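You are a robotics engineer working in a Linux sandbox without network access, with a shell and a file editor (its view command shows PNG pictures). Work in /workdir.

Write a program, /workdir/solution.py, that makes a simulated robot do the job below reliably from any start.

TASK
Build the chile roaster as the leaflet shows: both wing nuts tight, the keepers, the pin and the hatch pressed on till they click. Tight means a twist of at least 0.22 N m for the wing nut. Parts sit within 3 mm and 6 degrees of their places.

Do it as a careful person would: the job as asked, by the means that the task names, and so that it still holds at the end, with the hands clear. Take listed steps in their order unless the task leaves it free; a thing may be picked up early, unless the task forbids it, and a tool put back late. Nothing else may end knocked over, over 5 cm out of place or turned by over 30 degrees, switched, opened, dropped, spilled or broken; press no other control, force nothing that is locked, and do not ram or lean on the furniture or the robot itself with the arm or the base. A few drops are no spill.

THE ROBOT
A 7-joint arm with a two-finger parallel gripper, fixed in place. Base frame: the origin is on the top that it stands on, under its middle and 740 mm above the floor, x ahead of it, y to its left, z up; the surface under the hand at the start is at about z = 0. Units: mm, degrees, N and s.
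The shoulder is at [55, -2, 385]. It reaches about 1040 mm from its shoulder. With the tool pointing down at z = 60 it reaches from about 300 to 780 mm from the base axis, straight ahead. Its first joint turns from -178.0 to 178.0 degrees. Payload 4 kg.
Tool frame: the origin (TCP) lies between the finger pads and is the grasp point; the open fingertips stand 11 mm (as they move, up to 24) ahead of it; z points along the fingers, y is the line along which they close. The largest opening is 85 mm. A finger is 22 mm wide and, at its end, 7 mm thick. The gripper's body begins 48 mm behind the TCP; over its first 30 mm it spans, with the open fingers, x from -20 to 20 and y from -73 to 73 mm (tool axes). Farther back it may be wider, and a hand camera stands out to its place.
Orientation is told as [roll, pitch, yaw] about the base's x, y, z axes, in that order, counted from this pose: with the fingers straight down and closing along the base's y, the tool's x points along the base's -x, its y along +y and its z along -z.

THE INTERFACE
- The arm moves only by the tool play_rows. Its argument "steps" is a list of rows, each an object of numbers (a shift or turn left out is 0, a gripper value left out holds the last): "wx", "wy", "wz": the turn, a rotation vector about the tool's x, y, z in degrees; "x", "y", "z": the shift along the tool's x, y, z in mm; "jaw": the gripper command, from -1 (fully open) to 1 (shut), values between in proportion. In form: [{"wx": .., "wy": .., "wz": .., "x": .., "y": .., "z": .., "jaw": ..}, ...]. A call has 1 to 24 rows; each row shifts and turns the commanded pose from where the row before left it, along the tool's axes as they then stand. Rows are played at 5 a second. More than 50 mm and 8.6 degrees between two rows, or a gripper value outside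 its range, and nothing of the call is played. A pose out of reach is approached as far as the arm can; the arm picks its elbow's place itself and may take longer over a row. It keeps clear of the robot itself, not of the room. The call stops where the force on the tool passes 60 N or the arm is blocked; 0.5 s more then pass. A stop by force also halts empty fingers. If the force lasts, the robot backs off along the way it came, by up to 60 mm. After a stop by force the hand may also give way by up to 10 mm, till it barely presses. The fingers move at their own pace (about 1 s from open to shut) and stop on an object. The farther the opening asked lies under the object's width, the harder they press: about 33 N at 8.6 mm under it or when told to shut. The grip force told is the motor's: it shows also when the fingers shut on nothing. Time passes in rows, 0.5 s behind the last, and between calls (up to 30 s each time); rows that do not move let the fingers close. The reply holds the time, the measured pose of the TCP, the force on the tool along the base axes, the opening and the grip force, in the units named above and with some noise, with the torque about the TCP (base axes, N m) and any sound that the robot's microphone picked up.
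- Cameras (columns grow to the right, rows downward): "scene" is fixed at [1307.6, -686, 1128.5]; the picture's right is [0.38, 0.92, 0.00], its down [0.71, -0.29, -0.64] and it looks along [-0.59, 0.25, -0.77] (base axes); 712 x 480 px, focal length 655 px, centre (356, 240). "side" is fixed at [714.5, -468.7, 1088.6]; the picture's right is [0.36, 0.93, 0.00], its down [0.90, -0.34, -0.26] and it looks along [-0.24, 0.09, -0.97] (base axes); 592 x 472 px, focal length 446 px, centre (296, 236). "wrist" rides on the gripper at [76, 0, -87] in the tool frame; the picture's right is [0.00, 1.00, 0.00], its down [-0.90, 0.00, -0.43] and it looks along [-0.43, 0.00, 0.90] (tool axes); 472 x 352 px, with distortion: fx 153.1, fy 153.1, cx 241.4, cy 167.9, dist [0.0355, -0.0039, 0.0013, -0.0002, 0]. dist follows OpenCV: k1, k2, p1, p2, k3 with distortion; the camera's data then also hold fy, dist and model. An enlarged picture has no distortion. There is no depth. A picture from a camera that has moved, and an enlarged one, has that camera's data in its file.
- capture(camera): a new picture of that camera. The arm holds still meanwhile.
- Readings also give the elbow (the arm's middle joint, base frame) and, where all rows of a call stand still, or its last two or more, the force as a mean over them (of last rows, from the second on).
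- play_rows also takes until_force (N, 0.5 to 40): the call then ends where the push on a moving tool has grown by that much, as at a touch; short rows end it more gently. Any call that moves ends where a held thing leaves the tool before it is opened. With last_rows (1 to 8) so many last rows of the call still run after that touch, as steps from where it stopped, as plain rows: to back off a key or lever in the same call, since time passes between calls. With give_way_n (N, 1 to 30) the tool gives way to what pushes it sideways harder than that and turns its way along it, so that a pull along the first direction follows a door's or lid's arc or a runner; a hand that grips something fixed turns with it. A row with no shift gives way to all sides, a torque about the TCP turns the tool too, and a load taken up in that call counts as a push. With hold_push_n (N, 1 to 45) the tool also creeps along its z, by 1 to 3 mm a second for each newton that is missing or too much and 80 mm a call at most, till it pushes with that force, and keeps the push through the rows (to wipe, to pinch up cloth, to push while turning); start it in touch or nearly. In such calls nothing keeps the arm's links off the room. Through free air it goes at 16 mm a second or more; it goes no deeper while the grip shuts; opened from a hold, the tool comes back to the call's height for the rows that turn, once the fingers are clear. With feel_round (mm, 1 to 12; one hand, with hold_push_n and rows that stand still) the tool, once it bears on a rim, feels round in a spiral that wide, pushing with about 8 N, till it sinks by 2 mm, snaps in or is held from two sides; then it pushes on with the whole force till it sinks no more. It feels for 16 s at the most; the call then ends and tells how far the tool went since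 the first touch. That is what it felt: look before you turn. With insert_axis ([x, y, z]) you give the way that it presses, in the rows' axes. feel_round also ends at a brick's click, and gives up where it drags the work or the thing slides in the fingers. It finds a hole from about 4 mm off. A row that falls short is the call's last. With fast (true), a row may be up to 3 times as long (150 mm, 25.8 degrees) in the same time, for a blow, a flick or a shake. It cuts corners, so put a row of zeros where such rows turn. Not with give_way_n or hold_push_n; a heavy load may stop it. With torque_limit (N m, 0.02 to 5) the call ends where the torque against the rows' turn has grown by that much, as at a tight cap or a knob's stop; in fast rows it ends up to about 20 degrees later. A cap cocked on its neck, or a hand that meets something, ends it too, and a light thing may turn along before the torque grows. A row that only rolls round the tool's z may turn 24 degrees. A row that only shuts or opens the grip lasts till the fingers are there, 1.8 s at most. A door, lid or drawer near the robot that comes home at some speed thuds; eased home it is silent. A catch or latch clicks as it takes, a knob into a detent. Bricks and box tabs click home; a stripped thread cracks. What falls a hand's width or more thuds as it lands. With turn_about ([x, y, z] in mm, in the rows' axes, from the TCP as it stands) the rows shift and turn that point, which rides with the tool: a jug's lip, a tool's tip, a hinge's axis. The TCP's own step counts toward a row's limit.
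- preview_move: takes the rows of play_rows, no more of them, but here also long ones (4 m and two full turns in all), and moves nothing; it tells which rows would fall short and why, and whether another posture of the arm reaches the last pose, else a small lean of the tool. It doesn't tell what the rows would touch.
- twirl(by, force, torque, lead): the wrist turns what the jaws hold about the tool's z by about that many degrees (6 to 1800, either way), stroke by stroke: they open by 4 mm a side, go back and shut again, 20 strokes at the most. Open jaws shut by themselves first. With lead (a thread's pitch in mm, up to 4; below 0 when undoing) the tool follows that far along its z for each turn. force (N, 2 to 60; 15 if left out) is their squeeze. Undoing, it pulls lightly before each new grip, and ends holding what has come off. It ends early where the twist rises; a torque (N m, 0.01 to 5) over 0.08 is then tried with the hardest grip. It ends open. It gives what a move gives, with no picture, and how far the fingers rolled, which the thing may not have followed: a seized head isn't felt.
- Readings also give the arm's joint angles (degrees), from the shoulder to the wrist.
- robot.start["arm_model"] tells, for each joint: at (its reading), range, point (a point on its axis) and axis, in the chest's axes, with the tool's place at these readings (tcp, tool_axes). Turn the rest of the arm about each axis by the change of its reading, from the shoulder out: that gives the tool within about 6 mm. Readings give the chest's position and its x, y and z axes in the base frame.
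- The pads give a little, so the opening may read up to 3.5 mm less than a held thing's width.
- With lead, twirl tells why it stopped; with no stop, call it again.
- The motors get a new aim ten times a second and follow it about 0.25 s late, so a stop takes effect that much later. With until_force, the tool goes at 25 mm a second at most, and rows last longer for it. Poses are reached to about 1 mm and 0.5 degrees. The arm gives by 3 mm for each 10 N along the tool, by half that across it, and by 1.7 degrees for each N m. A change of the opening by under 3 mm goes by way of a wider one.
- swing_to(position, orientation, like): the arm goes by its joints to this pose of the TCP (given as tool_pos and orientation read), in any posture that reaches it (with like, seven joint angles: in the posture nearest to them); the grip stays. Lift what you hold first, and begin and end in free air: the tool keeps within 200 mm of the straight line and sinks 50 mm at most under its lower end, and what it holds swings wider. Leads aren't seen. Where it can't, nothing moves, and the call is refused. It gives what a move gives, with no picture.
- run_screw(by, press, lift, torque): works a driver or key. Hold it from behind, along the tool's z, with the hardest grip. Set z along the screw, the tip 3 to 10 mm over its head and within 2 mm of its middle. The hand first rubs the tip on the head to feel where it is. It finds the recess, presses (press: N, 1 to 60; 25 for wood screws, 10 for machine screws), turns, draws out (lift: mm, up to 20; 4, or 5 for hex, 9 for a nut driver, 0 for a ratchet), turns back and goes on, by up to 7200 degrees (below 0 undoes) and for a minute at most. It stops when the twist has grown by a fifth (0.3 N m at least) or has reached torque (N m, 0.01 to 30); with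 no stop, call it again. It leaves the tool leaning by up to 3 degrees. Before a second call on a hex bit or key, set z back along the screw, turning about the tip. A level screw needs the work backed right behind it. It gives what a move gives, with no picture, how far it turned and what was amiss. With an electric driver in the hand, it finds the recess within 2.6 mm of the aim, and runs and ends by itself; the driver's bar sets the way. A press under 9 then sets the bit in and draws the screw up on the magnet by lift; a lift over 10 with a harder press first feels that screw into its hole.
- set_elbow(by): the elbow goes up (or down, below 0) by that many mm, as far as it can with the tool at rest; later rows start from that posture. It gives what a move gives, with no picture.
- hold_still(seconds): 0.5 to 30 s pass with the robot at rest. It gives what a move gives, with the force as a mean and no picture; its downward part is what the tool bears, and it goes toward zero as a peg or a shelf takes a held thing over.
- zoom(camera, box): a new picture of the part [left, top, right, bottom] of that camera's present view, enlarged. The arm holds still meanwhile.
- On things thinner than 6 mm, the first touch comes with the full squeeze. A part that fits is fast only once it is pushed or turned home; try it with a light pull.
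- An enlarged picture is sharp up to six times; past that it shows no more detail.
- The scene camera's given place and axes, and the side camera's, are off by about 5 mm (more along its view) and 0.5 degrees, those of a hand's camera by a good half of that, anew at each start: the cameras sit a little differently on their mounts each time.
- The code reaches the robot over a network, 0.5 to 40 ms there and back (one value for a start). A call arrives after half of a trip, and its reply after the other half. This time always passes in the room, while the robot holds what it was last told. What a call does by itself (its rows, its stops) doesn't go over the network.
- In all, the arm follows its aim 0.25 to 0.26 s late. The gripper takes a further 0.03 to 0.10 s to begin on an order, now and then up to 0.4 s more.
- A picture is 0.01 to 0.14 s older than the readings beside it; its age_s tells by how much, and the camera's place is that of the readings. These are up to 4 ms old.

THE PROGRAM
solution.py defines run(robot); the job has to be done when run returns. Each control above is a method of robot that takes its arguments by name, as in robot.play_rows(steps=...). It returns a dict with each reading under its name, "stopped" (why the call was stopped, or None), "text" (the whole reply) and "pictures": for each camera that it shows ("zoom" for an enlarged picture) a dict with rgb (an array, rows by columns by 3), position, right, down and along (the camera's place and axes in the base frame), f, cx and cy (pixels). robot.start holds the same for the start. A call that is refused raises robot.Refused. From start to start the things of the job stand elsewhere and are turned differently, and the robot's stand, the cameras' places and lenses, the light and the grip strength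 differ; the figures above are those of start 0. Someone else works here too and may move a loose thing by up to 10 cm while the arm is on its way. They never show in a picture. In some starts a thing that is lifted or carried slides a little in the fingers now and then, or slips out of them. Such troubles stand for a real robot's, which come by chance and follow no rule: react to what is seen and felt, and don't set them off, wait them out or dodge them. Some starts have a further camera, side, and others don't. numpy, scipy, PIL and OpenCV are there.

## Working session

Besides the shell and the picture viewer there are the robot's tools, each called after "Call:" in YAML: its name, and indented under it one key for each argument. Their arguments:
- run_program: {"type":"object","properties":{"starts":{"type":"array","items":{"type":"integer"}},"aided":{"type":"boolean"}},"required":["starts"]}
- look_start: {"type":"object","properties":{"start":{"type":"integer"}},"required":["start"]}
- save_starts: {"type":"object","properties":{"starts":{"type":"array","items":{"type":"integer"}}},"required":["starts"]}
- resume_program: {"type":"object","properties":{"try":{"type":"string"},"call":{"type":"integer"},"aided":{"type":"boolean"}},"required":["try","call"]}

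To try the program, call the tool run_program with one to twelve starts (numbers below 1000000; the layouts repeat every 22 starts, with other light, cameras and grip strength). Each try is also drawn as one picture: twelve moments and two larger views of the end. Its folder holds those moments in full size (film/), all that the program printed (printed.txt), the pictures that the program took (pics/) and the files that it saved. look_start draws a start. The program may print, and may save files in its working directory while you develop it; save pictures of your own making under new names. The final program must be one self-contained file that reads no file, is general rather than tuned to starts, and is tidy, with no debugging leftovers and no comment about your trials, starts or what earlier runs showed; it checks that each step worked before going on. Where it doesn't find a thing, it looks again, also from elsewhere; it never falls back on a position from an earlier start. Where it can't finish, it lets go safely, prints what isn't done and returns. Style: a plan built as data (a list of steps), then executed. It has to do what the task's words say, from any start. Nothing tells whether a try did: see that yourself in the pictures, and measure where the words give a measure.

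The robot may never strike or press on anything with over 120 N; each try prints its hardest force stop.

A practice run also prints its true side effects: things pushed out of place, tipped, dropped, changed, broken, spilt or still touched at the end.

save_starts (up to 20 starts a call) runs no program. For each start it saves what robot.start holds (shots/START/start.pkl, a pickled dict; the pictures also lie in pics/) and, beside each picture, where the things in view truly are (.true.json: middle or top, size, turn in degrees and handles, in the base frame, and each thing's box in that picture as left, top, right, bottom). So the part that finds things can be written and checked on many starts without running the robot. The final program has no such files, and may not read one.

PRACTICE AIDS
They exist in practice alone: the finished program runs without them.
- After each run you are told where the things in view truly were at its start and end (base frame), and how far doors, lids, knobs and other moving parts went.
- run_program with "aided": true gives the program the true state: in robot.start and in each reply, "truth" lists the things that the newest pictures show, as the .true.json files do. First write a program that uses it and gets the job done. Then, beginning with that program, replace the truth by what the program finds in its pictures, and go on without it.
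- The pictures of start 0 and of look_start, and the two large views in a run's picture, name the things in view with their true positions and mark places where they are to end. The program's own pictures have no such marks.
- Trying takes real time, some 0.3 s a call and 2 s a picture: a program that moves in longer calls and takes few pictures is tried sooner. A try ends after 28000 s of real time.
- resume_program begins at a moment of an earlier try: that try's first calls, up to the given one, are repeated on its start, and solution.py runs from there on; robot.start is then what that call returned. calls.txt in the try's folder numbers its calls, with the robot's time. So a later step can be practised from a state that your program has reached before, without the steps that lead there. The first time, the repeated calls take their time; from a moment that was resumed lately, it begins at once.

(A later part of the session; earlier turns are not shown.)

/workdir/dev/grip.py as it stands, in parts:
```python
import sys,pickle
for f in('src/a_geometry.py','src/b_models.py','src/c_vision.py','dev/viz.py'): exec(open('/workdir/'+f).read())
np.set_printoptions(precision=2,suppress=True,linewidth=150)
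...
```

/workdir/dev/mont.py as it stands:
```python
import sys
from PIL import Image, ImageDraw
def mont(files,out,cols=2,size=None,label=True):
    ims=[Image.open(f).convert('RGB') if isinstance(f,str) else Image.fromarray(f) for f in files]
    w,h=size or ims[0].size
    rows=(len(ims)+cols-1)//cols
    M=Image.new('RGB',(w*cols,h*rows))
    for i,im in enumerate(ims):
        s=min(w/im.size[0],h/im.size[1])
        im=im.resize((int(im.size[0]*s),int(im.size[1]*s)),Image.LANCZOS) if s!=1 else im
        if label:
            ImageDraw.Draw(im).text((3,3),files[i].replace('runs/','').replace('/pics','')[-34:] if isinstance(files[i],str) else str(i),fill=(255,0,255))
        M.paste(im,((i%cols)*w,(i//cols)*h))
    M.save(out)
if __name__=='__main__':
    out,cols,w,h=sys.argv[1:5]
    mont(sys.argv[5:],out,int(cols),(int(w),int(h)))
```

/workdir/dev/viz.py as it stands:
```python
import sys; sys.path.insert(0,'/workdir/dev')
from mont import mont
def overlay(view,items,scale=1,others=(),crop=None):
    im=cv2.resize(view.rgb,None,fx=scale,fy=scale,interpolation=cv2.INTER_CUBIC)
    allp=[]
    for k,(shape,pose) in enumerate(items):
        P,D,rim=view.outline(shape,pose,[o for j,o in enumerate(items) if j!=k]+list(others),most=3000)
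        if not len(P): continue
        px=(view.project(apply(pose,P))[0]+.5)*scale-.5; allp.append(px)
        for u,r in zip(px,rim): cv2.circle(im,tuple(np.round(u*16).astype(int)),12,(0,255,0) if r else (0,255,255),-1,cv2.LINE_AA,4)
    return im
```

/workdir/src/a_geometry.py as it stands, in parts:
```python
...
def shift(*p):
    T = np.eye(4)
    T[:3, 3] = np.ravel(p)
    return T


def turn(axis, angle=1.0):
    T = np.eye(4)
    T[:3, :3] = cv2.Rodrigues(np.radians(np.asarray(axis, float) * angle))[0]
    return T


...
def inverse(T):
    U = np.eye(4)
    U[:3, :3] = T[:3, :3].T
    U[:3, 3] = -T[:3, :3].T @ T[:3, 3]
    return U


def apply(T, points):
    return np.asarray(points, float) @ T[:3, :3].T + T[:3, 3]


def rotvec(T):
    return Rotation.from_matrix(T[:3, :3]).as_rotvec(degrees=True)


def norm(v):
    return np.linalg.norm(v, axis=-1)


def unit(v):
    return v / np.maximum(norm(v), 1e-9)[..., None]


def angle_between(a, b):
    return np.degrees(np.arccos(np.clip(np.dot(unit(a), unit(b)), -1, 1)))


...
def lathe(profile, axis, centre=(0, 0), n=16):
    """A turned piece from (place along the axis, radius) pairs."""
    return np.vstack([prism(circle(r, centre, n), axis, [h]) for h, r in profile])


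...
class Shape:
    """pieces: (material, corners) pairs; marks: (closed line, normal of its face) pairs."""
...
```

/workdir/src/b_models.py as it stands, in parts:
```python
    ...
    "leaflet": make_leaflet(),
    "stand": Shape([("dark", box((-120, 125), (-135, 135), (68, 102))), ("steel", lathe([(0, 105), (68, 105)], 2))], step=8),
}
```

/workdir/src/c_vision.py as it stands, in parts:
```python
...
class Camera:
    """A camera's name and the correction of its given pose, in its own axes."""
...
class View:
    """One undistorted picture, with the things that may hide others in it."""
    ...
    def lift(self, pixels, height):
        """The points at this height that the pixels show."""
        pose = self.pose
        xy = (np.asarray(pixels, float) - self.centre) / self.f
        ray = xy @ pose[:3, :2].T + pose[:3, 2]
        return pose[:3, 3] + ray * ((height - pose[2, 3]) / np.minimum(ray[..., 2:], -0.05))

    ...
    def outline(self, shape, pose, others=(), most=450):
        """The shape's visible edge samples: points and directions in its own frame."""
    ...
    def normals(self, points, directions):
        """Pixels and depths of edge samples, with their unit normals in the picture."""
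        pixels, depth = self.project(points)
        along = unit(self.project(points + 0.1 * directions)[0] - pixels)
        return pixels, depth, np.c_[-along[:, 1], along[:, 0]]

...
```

View /workdir/pics/leaf.png

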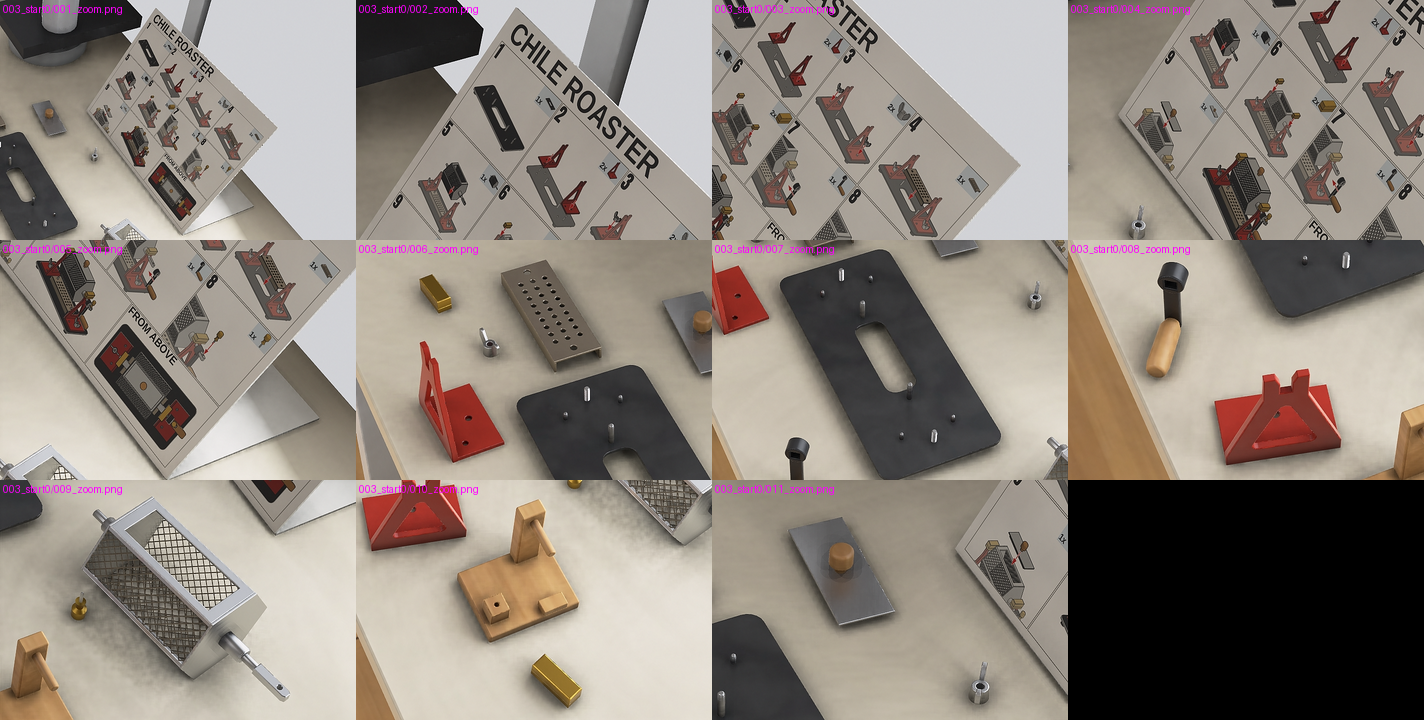

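View /workdir/pics/leaf2.png

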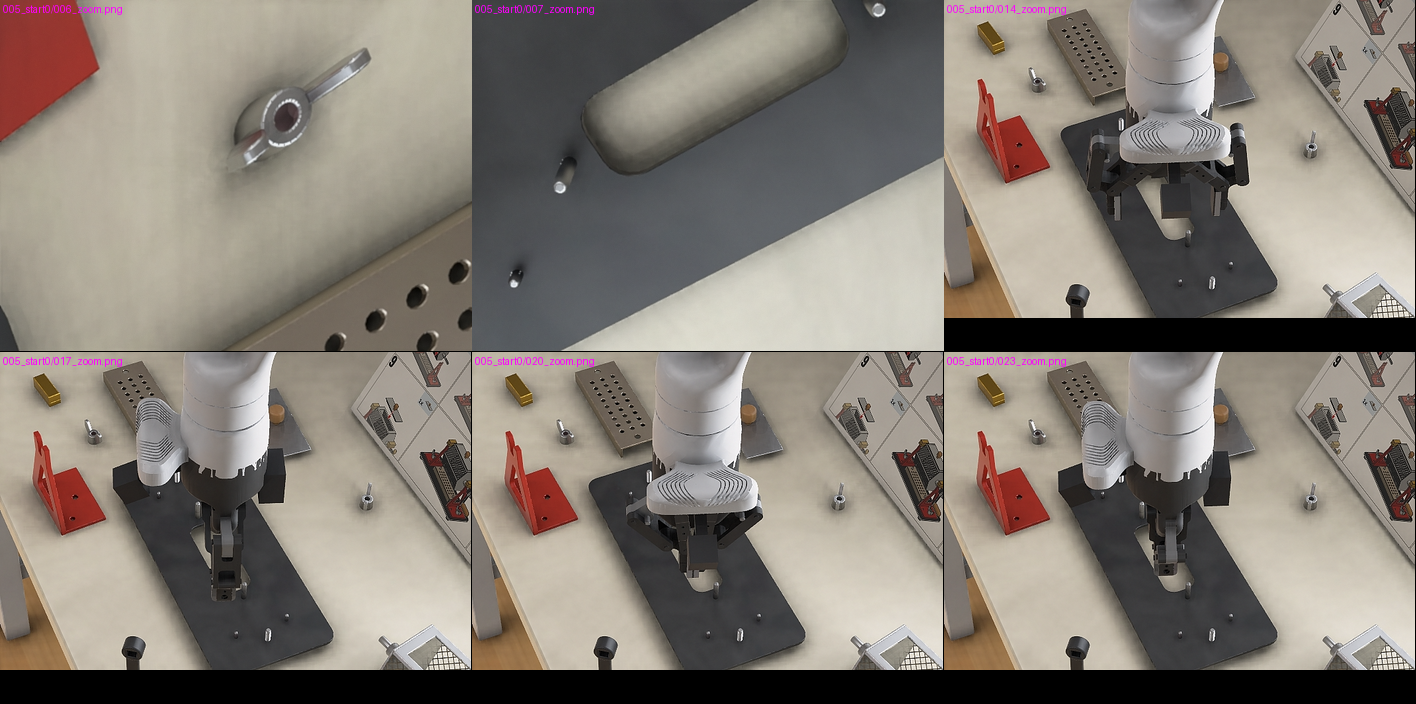

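```bash
cd /workdir; python -c "
import pickle,numpy as np
for s in range(20):
    d=pickle.load(open(f'shots/{s}/start.pkl','rb'))
    m=d['arm_model']
    if s==0: print(m); print([k for k in d])
    j=m['joints'] if 'joints' in m else m
    print(s,d['chest position'],d['chest axes'][0],[x['point'] for x in j][:2],d['tool_pos'],d['orientation'],np.round(d['joint angles']).astype(int).tolist(),list(d['pictures']))
"
```

```text
{'at': [-64.73, 33.0, 4.7, 86.07, -2.92, 61.02, -109.88], 'range': [[-175.0, 175.0], [-126.0, 126.0], [-175.0, 175.0], [2.0, 145.0], [-175.0, 175.0], [-117.0, 117.0], [-175.0, 175.0]], 'point': [[60.0, 0.0, -128.3], [55.1, -2.3, 0.0], [98.3, -108.6, 176.5], [153.1, -209.9, 352.6], [221.2, -379.1, 251.4], [252.9, -466.2, 200.2], [253.1, -466.2, 32.7]], 'axis': [[0.0, 0.0, 1.0], [0.9043, 0.4269, 0.0], [-0.2325, 0.4925, -0.8387], [0.9306, 0.3633, -0.0446], [-0.298, 0.8227, 0.4841], [0.9402, 0.3406, 0.0], [-0.0002, 0.0004, 1.0]], 'slides': [False, False, False, False, False, False, False], 'tcp': [253.1, -466.2, -109.3], 'tool_axes': [[-1.0, -0.0005, -0.0002], [-0.0005, 1.0, -0.0004], [0.0002, -0.0004, -1.0]]}
['stopped', 'text', 'time', 'tool_pos', 'orientation', 'ft_force', 'wrist_torque', 'width', 'finger_force', 'joint angles', 'elbow', 'chest position', 'chest axes', 'pictures', 'arm_model']Traceback (most recent call last):
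  File "<string>", line 8, in <module>
    print(s,d['chest position'],d['chest axes'][0],[x['point'] for x in j][:2],d['tool_pos'],d['orientation'],np.round(d['joint angles']).astype(int).tolist(),list(d['pictures']))
                                                    ~^^^^^^^^^
TypeError: string indices must be integers, not 'str'
```

```bash
cd /workdir; python -c "
import pickle,numpy as np
for s in range(20):
    d=pickle.load(open(f'shots/{s}/start.pkl','rb'))
    m=d['arm_model']
    print(s,d['chest position'],m['point'][0],d['tool_pos'],d['orientation'],np.round(d['joint angles']).astype(int).tolist(),list(d['pictures']))
"
```

```text
0 [-0.1, 0.1, 384.8] [60.0, 0.0, -128.3] [253.2, -466.1, 275.5] [0.0, 0.0, 0.1] [-65, 33, 5, 86, -3, 61, -110] ['scene', 'wrist', 'side']
1 [-0.1, -0.0, 384.7] [60.0, 0.0, -128.3] [386.6, 268.3, 304.2] [0.0, 0.0, 0.0] [29, 22, -14, 99, 6, 59, 135] ['scene', 'wrist', 'side']
2 [-0.1, 0.1, 384.9] [60.0, 0.0, -128.3] [542.8, 30.2, 289.9] [0.0, 0.0, 0.0] [45, 51, 81, 91, -50, 82, -140] ['scene', 'wrist', 'side']
3 [0.3, 0.0, 384.7] [60.0, 0.0, -128.3] [186.0, 513.7, 244.7] [0.0, 0.0, 0.0] [75, 38, -2, 83, 2, 59, 103] ['scene', 'wrist', 'side']
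4 [0.1, 0.1, 384.7] [60.0, 0.0, -128.3] [517.1, -166.7, 352.1] [0.0, 0.0, 0.0] [8, 31, 46, 83, -23, 76, -140] ['scene', 'wrist', 'side']
5 [0.1, 0.0, 384.8] [60.0, 0.0, -128.3] [303.7, 337.0, 325.3] [0.0, 0.0, 0.0] [50, 19, -6, 99, 2, 62, 124] ['scene', 'wrist', 'side']
6 [0.0, 0.0, 384.8] [60.0, 0.0, -128.3] [514.9, 173.6, 252.6] [0.0, 0.0, 0.0] [-3, 39, -39, 91, 27, 60, 136] ['scene', 'wrist', 'side']
7 [0.2, -0.0, 384.6] [60.0, 0.0, -128.3] [530.5, -117.9, 327.8] [0.0, 0.0, 0.0] [16, 33, 50, 86, -26, 73, -143] ['scene', 'wrist', 'side']
8 [0.1, 0.1, 384.7] [60.0, 0.0, -128.3] [478.6, 255.1, 336.4] [0.0, 0.0, 0.0] [15, 30, -27, 82, 14, 70, 137] ['scene', 'wrist', 'side']
9 [0.1, 0.1, 384.9] [60.0, 0.0, -128.3] [86.9, 482.9, 253.5] [0.0, 0.0, 0.0] [81, 33, -9, 92, 6, 56, 88] ['scene', 'wrist', 'side']
10 [0.0, -0.1, 384.7] [60.0, 0.0, -128.3] [194.0, 416.7, 351.5] [0.0, 0.0, 0.0] [68, 21, -6, 92, 2, 68, 106] ['scene', 'wrist', 'side']
11 [-0.1, -0.0, 384.9] [60.0, 0.0, -128.3] [423.0, 342.0, 278.2] [0.0, 0.0, 0.0] [38, 33, -9, 87, 5, 61, 132] ['scene', 'wrist', 'side']
12 [0.1, 0.0, 385.0] [60.0, 0.0, -128.3] [154.4, 441.3, 335.1] [0.0, 0.0, 0.0] [73, 23, -7, 91, 3, 66, 99] ['scene', 'wrist', 'side']
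13 [0.4, -0.0, 384.9] [60.0, 0.0, -128.3] [503.4, 222.0, 319.2] [0.0, 0.0, 0.0] [6, 34, -34, 83, 20, 70, 137] ['scene', 'wrist', 'side']
14 [0.1, -0.1, 384.9] [60.0, 0.0, -128.3] [406.2, 361.1, 260.6] [0.0, 0.0, 0.0] [43, 34, -4, 88, 3, 58, 132] ['scene', 'wrist', 'side']
15 [-0.1, -0.1, 384.8] [60.0, 0.0, -128.3] [492.4, -59.0, 324.3] [0.0, 0.0, 0.0] [28, 28, 53, 96, -24, 68, -149] ['scene', 'wrist', 'side']
16 [-0.1, 0.1, 385.0] [60.0, 0.0, -128.3] [378.4, 350.2, 254.5] [0.0, 0.0, 0.0] [42, 32, -9, 94, 6, 55, 127] ['scene', 'wrist', 'side']
17 [0.1, 0.0, 384.7] [60.0, 0.0, -128.3] [49.8, 456.8, 350.5] [-0.1, 0.0, 0.0] [88, 23, -5, 88, 2, 69, 87] ['scene', 'wrist', 'side']
18 [-0.1, -0.1, 384.7] [60.0, 0.0, -128.3] [455.4, 77.5, 352.0] [0.0, 0.0, 0.0] [-20, 21, -43, 97, 16, 68, 153] ['scene', 'wrist', 'side']
19 [0.0, 0.0, 384.7] [60.0, 0.0, -128.3] [306.6, 448.7, 253.4] [0.0, 0.0, 0.0] [56, 36, -8, 86, 5, 59, 115] ['scene', 'wrist', 'side']
```

```bash
cd /workdir; python dev/mont.py pics/m.png 4 400 270 $(for s in 1 2 3 5 7 9 10 12 13 17 18 19; do echo shots/$s/pics/*scene.png; done)
```

```text
(no output)
```

View /workdir/pics/m.png

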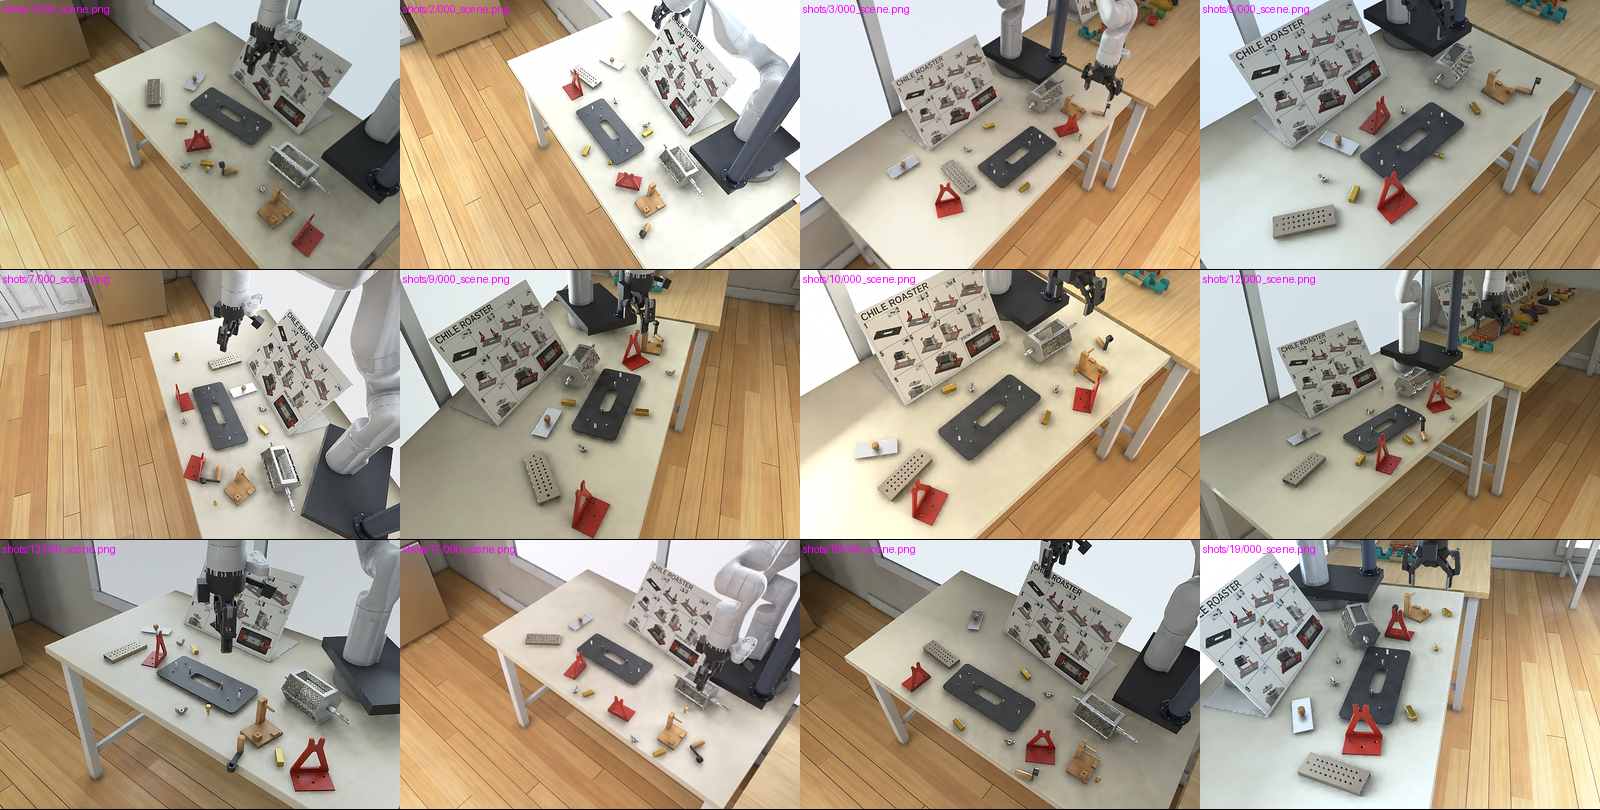

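```bash
cd /workdir; cat > dev/truth.py <<'E'
import json,glob,pickle,numpy as np
def truth(s):
    out=[]
    for f in sorted(glob.glob(f'/workdir/shots/{s}/pics/*.true.json')):
        for t in json.load(open(f))['things']:
            if not any(o['name']==t['name'] and np.allclose(o['centre'],t['centre'],atol=2) for o in out): out.append(t)
    return out
E
python -c "
import sys; sys.path.insert(0,'dev')
from truth import *
for s in range(20):
    T=truth(s); az=[(round(np.degrees(np.arctan2(t['centre'][1],t['centre'][0]-60))),round(np.hypot(t['centre'][1],t['centre'][0]-60)),t['name'][-6:]) for t in T]
    b=[t for t in T if t['name']=='roaster base'][0]; d=[t for t in T if t['name']=='mesh drum']
    l=[t for t in T if 'leaflet' in t['name']]
    print(s,len(T),sorted(az)[:1],sorted(az)[-2:],'base',b['centre'][:2],b['yaw'],'drum',[(x['centre'][:2],x['yaw']) for x in d],[(x['centre'][:2],x['yaw']) for x in l])
"
```

```text
0 12 [(-81, 379, 'keeper')] [(-13, 395, 'ng nut'), (-13, 728, 'h drum')] base [460.0, -285.0] 0.0 drum [([770.0, -159.0], 13.0)] []
1 14 [(5, 394, 'eaflet')] [(85, 441, 'holder'), (101, 435, 'pright')] base [484.0, 278.0] 10.0 drum [([145.0, 292.0], -178.0)] [([453.0, 34.0], 176.0)]
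2 13 [(4, 343, 'eaflet')] [(86, 273, 'h drum'), (100, 526, 'crank')] base [393.0, 393.0] -179.0 drum [([81.0, 272.0], 176.0)] [([402.0, 25.0], 174.0)]
3 13 [(6, 716, ' hatch')] [(85, 392, 'holder'), (93, 484, 'crank')] base [445.0, 370.0] 176.0 drum [([118.0, 262.0], 179.0)] []
4 13 [(-9, 343, 'eaflet')] [(84, 441, 'ch pin'), (85, 324, 'keeper')] base [494.0, 308.0] -178.0 drum [([298.0, 148.0], 175.0)] [([399.0, -51.0], 178.0)]
5 14 [(6, 399, 'eaflet')] [(92, 440, 'holder'), (99, 508, 'crank')] base [390.0, 385.0] 180.0 drum [([70.0, 271.0], -171.0)] [([457.0, 40.0], -175.0)]
6 13 [(6, 364, 'eaflet')] [(79, 295, 'h drum'), (102, 541, 'keeper')] base [466.0, 406.0] -175.0 drum [([117.0, 289.0], -171.0)] [([422.0, 41.0], -168.0)]
7 13 [(-49, 381, 'eaflet')] [(36, 182, 'h drum'), (44, 423, 'ch pin')] base [513.0, -39.0] 135.0 drum [([208.0, 106.0], 126.0)] [([309.0, -288.0], 135.0)]
8 13 [(-8, 485, 'eaflet')] [(78, 336, 'ch pin'), (96, 315, 'crank')] base [440.0, 285.0] 180.0 drum [([262.0, 134.0], 0.0)] [([541.0, -64.0], -171.0)]
9 14 [(35, 445, 'eaflet')] [(126, 268, 'ch pin'), (132, 346, 'crank')] base [180.0, 513.0] -135.0 drum [([200.0, 335.0], -136.0)] [([422.0, 258.0], -142.0)]
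10 13 [(18, 692, ' hatch')] [(92, 440, 'holder'), (109, 416, 'crank')] base [405.0, 349.0] -177.0 drum [([67.0, 279.0], 176.0)] []
11 13 [(2, 364, 'eaflet')] [(91, 507, 'crank'), (108, 376, 'ch pin')] base [386.0, 366.0] 178.0 drum [([252.0, 199.0], 5.0)] [([424.0, 15.0], -179.0)]
12 13 [(3, 688, ' hatch')] [(59, 473, 'ng nut'), (74, 302, 'holder')] base [521.0, 237.0] 177.0 drum [([208.0, 147.0], -179.0)] []
13 13 [(-33, 730, ' hatch')] [(43, 414, 'keeper'), (55, 428, 'pright')] base [513.0, -39.0] 135.0 drum [([220.0, 109.0], 117.0)] []
14 14 [(12, 311, 'eaflet')] [(89, 425, 'holder'), (98, 376, 'crank')] base [440.0, 385.0] 180.0 drum [([153.0, 267.0], 178.0)] [([364.0, 67.0], -179.0)]
15 13 [(-8, 413, 'eaflet')] [(85, 444, 'crank'), (87, 310, 'ch pin')] base [557.0, 180.0] -177.0 drum [([233.0, 173.0], 174.0)] [([469.0, -54.0], -171.0)]
16 14 [(4, 427, 'eaflet')] [(82, 492, 'holder'), (93, 381, 'ch pin')] base [501.0, 385.0] -180.0 drum [([199.0, 263.0], -176.0)] [([486.0, 28.0], 174.0)]
17 13 [(19, 743, ' hatch')] [(86, 556, 'keeper'), (98, 462, 'crank')] base [499.0, 314.0] -179.0 drum [([123.0, 267.0], 176.0)] []
18 13 [(10, 347, 'eaflet')] [(79, 286, 'h drum'), (92, 462, 'ch pin')] base [479.0, 406.0] -180.0 drum [([113.0, 281.0], 172.0)] [([402.0, 59.0], 169.0)]
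19 13 [(18, 577, ' hatch')] [(90, 375, 'holder'), (94, 485, 'keeper')] base [449.0, 335.0] -178.0 drum [([219.0, 208.0], -150.0)] []
```

```bash
cd /workdir; python dev/mont.py pics/m.png 2 800 560 shots/9/pics/*scene.png shots/9/pics/*side.png shots/9/pics/*wrist.png shots/7/pics/*side.png; python -c "
import sys; sys.path.insert(0,'dev')
from truth import *
for t in truth(9): print(t['name'],t['centre'],t['yaw'],t['tilt'])"
```

```text
roaster base [180.0, 513.0, 19.0] -135.0 0
roaster upright [-7.0, 364.0, 56.0] 102.0 0
roaster upright [389.0, 841.0, 56.0] 129.0 0
flame spreader [464.0, 690.0, 8.0] 89.0 0
mesh drum [200.0, 335.0, 46.0] -136.0 0
crank [-170.0, 259.0, 35.0] 90.0 1
wing nut [331.0, 655.0, 11.0] -70.0 0
axle keeper [111.0, 601.0, 9.0] 58.0 0
wing nut [-80.0, 476.0, 11.0] 163.0 0
axle keeper [300.0, 463.0, 9.0] -130.0 0
drum hatch [387.0, 514.0, 15.0] -134.0 0
linch pin [-96.0, 218.0, 19.0] -91.0 0
crank holder [-103.0, 308.0, 46.0] -135.0 0
chile roaster leaflet [422.0, 258.0, 133.0] -142.0 0
```

View /workdir/pics/m.png

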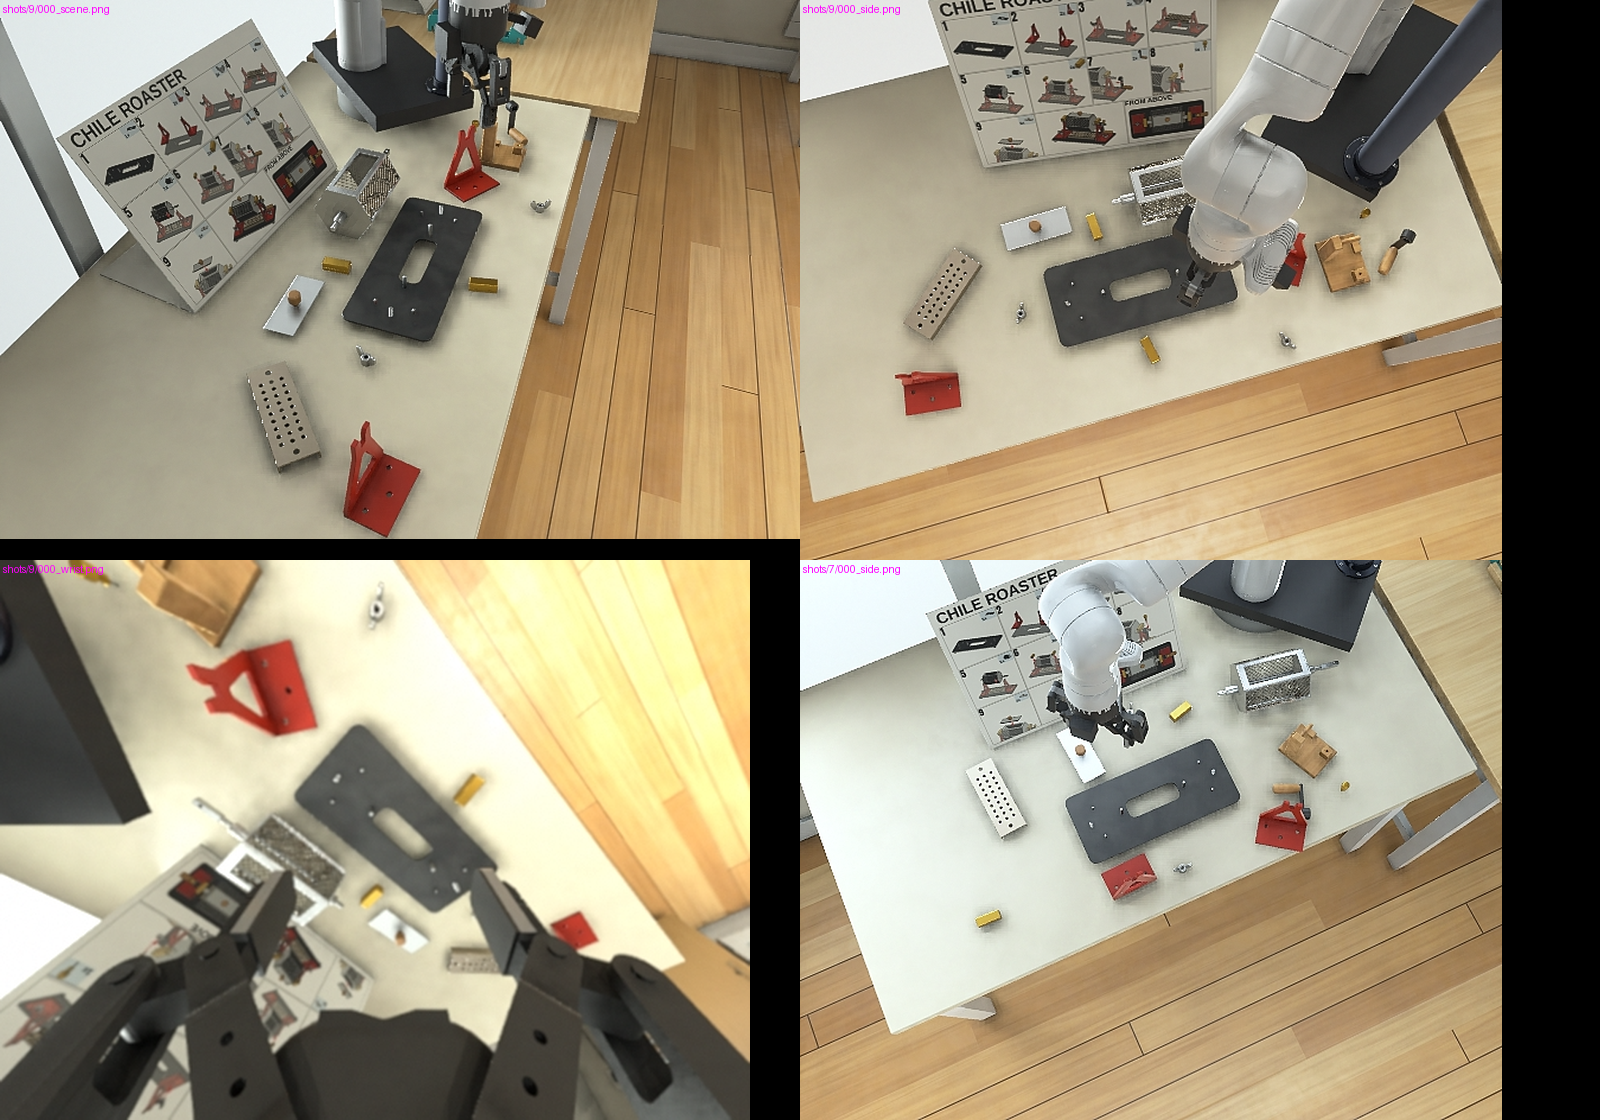

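```bash
cd /workdir; cat > dev/core.py <<'E'
import os; os.environ['OMP_NUM_THREADS']='1'; os.environ['OPENBLAS_NUM_THREADS']='1'
import glob,pickle,sys,time
sys.path.insert(0,'/workdir/dev')
for _f in sorted(glob.glob('/workdir/src/*.py')): exec(compile(open(_f).read(),_f,'exec'))
exec(open('/workdir/dev/viz.py').read())
np.set_printoptions(precision=1,suppress=True,linewidth=170)
E
cat > dev/stand.py <<'E'
exec(open('/workdir/dev/core.py').read())
from scipy.optimize import minimize
V=[]
for s in range(20):
    d=pickle.load(open(f'shots/{s}/start.pkl','rb'))
    for k in('scene','side'): V.append(View(d['pictures'][k],Camera(k,(1,)*6)))
v=V[19]
for px in ((486,160),(392,111),(518,10),(481,137)): print([v.lift(px,h)[:2] for h in (80,100,120)])
def shape(p):
    x0,x1,y0,y1,z0,z1,px,py,pr=p
    return Shape([('dark',box((x0,x1),(y0,y1),(z0,z1))),('dark',lathe([(z1,pr),(900,pr)],2,(px,py)))],step=10)
p=np.array([-100,125,-130,200,70,100,-45,150,25.])
ims=[overlay(V[i],[(shape(p),np.eye(4))]) for i in (0,4,15,19,21,26)]
mont(ims,'pics/m.png',3,(592,440))
E
python dev/stand.py
```

```text
[array([-84.3, 199.6]), array([-81.4, 209.6]), array([-78.5, 219.6])]
[array([120.6, 198.4]), array([119.4, 208.4]), array([118.1, 218.4])]
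[array([  -2.6, -127.7]), array([  -1.3, -111.1]), array([ -0.1, -94.5])]
[array([-55.6, 161.6]), array([-53.3, 172.3]), array([-51. , 183.1])]
```

View /workdir/pics/m.png

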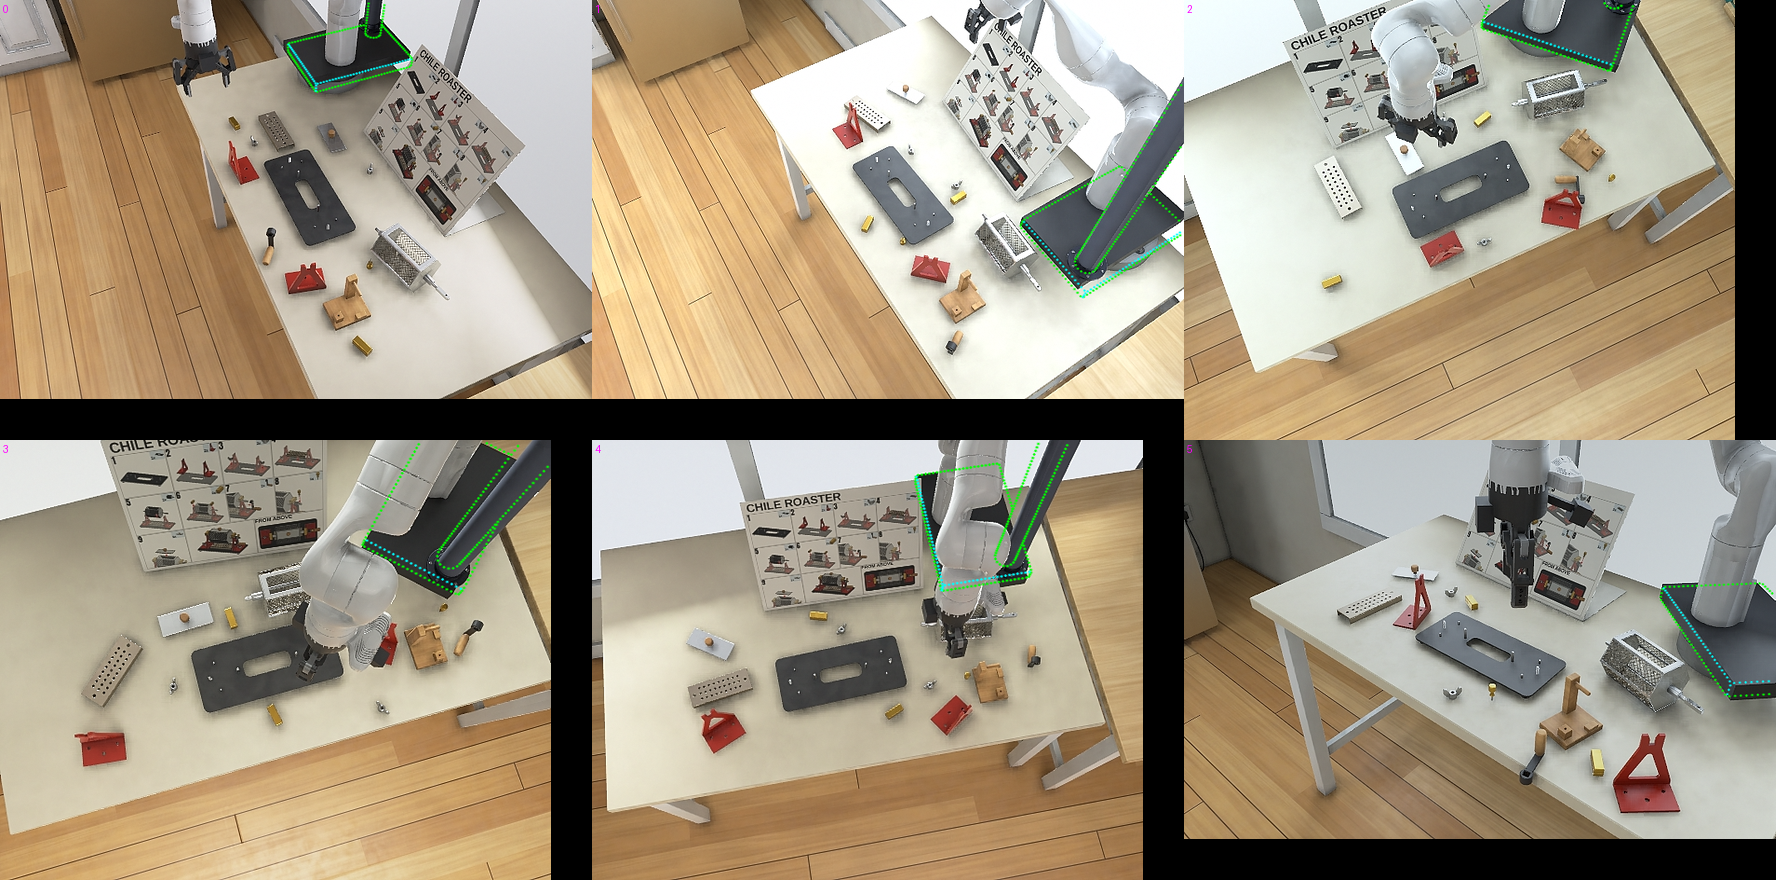

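```bash
cd /workdir; cat >> dev/stand.py <<'E'
G=[cv2.GaussianBlur(np.sqrt(v.rgb.astype(np.float32).mean(2)+12),(0,0),1.3) for v in V]
G=[(cv2.Sobel(g,cv2.CV_32F,1,0),cv2.Sobel(g,cv2.CV_32F,0,1)) for g in G]
def score(p):
    sh=shape(p); t=0
    for v,(gx,gy) in zip(V,G):
        P,D,rim=v.outline(sh,np.eye(4))
        if len(P)<3: continue
        px,_,n=v.normals(P,D); m=px.astype(np.float32)[None]
        g=cv2.remap(gx,m,None,1)[0]*n[:,0]+cv2.remap(gy,m,None,1)[0]*n[:,1]
        t+=np.sqrt(np.abs(g)+.5).sum()-len(P)*1.2
    return t
p=np.array([-85,122,-130,208,72,100,-45,165,22.])
for step in (5,4,2,1):
    for i in range(9):
        c=[p+np.eye(9)[i]*step*k for k in range(-2,3)]; p=c[int(np.argmax([score(q) for q in c]))]
    print(p,score(p))
ims=[overlay(V[i],[(shape(p),np.eye(4))]) for i in (0,4,15,19,21,26)]
mont(ims,'pics/m.png',3,(592,440))
E
python dev/stand.py
```

```text
[array([-84.3, 199.6]), array([-81.4, 209.6]), array([-78.5, 219.6])]
[array([120.6, 198.4]), array([119.4, 208.4]), array([118.1, 218.4])]
[array([  -2.6, -127.7]), array([  -1.3, -111.1]), array([ -0.1, -94.5])]
[array([-55.6, 161.6]), array([-53.3, 172.3]), array([-51. , 183.1])]
[ -85.  127. -135.  218.   77.   90.  -55.  175.   22.] 3808.5206138536096
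[ -93.  127. -135.  222.   81.   86.  -55.  171.   26.] 4629.327155959455
[ -93.  127. -139.  222.   81.   84.  -53.  171.   26.] 4705.890816470934
[ -93.  127. -138.  222.   80.   85.  -53.  170.   26.] 4719.45919562574
```

View /workdir/pics/m.png

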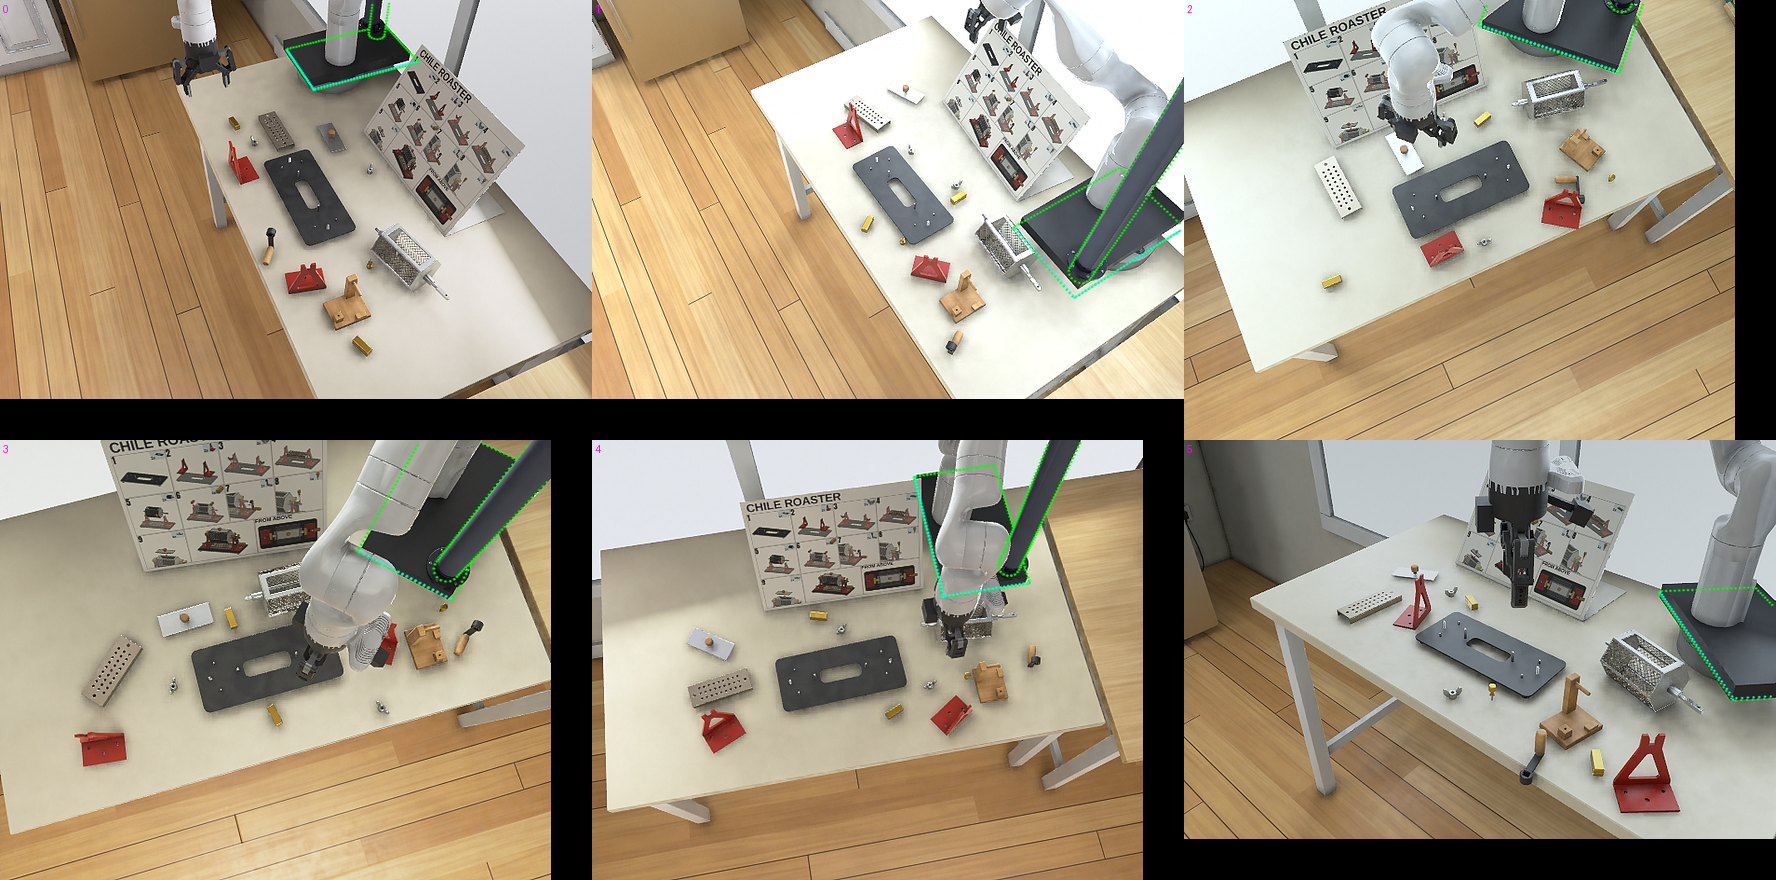

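```bash
cd /workdir; python - <<'E'
s=open('src/b_models.py').read()
old=s[s.index('    "stand": Shape('):]
new='''    "stand": Shape([("dark", box((-86, 123), (-131, 210), (70, 101))), ("steel", lathe([(0, 105), (70, 105)], 2)),
                    ("dark", lathe([(101, 44), (120, 44)], 2, (-53, 170))),
                    ("dark", lathe([(120, 26), (900, 26)], 2, (-53, 170))),
                    ("steel", lathe([(101, 48), (430, 48)], 2, (60, 0)))], step=8),
}
'''
open('src/b_models.py','w').write(s.replace(old,new))
E
cat > dev/t_arm.py <<'E'
SHOULDER = np.array([60.0, 0.0, 385.0])
UPPER_ARM, FOREARM, WRIST = 420.8, 314.4, 309.5
DOWN = np.diag([-1.0, 1.0, -1.0, 1.0])
def posture(tool, swivel=0.0):
    wrist = apply(tool, (0, 0, -WRIST))
    span = norm(wrist - SHOULDER); line = unit(wrist - SHOULDER)
    if not 265 < span < 728: return None
    along = (UPPER_ARM ** 2 - FOREARM ** 2 + span ** 2) / (2 * span)
    up = turn(line, swivel)[:3, :3] @ unit(Z - line * line[2])
    upper = (along * line + np.sqrt(UPPER_ARM ** 2 - along ** 2) * up)
    q1, q2 = np.degrees(np.arctan2(upper[1], upper[0])), angle_between(upper, Z)
    frame = turn(Z, q1) @ turn(Y, q2)
    fore = frame[:3, :3].T @ (wrist - SHOULDER - upper)
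    q3, q4 = np.degrees(np.arctan2(-fore[1], fore[0])), angle_between(fore, Z)
    M = inverse(frame @ turn(Z, -q3) @ turn(Y, q4)) @ tool @ turn(Z, 180)
    q5, q6, q7 = -np.degrees(np.arctan2(M[1, 2], M[0, 2])), angle_between(M[:3, 2], Z), -np.degrees(np.arctan2(M[2, 1], -M[2, 0]))
    return np.array([q1,q2,q3,q4,q5,q6,q7])
def pose_of(r):
    T=shift(r['tool_pos']); T[:3,:3]=Rotation.from_euler('xyz',r['orientation'],degrees=True).as_matrix(); return T@DOWN
def ori(T): return Rotation.from_matrix((T@DOWN)[:3,:3]).as_euler('xyz',degrees=True).tolist()
E
cat > solution.py <<'E'
exec(open('/workdir/dev/core.py').read())
exec(open('/workdir/dev/t_arm.py').read())
def run(robot):
    last=[robot.start]
    def P(tag,T=None):
        r=last[0]; e=''
        if T is not None: A=pose_of(r); e=(A[:3,3]-T[:3,3],rotvec(A@inverse(T)))
        print(tag,r['time'],*e,np.round(r['joint angles']).astype(int).tolist(),r['stopped'] or '')
    def swing(T,sw=0):
        q=posture(T,sw)
        try: last[0]=robot.swing_to(position=T[:3,3].tolist(),orientation=ori(T),like=q.tolist())
        except robot.Refused as e: print('refused',q,e); return
        P(f'swing {np.round(q).astype(int).tolist()}',T)
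    def row(T,n=1,zero=0):
        A=pose_of(last[0]); D=inverse(A)@T; w=rotvec(D)/n; d=D[:3,3]/n
        last[0]=robot.play_rows(steps=[dict(zip(('x','y','z','wx','wy','wz'),map(float,[*d,*w])))]*n+[{}]*0+[dict(x=0)]*zero); P(' row',T)
    def T(az,r,z,roll,lean=0): return shift(60,0,0)@turn(Z,az)@shift(r,0,z)@turn(Y,-lean)@turn(Z,180+roll)@DOWN
    if robot.start['tool_pos'][0]>150:
        for a in [(60,450,330,0),(60,450,330,5),(60,450,330,160),(60,450,330,-160),(10,600,330,-100),(90,400,330,100),(30,800,300,0,45),(30,500,200,0)]: swing(T(*a))
        print(last[0]['text'])
        A=T(30,500,200,0)
        for i in range(3): row(A)
        A=shift(0,0,-100)@A; row(A,3)
        for i in range(3): row(A)
        for d in ((.5,0,0),(0,.5,0),(0,0,.5),(-.3,0,0),(0,-.3,0),(1,1,0)):
            A=shift(d)@A; row(A); row(A)
        A=A@turn(X,.3); row(A); row(A)
        A=A@turn(Z,.5); row(A); row(A)
    else:
        for az in (95,103,110,118,125,132):
            for sw in (0,):
                swing(T(az,340,200,0),sw)
        swing(T(80,400,250,0)); 
        for sw in (30,60,-30): swing(T(80,400,250,0),sw)
        swing(T(80,400,250,0));
        for az in range(85,140,6): row(T(az,350,200,0),4)
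E
python - <<'E'
exec(open('/workdir/dev/core.py').read())
exec(open('/workdir/dev/t_arm.py').read())
d=pickle.load(open('shots/0/start.pkl','rb')); print(posture(pose_of(d),3),d['joint angles'])
d=pickle.load(open('shots/2/start.pkl','rb')); print(posture(pose_of(d),-60),posture(pose_of(d),60),d['joint angles'])
E
```

```text
[ -70.7   33.2   -5.1   86.     3.2   61.  -115.1] [-64.7, 33.0, 4.7, 86.1, -2.9, 61.0, -109.9]
[  43.5   53.3   80.9   89.1  -52.9   83.2 -139.7] [-36.3  53.3 -80.9  89.1  52.9  83.2 132.5] [45.1, 50.8, 80.9, 90.8, -50.5, 82.4, -140.2]
```

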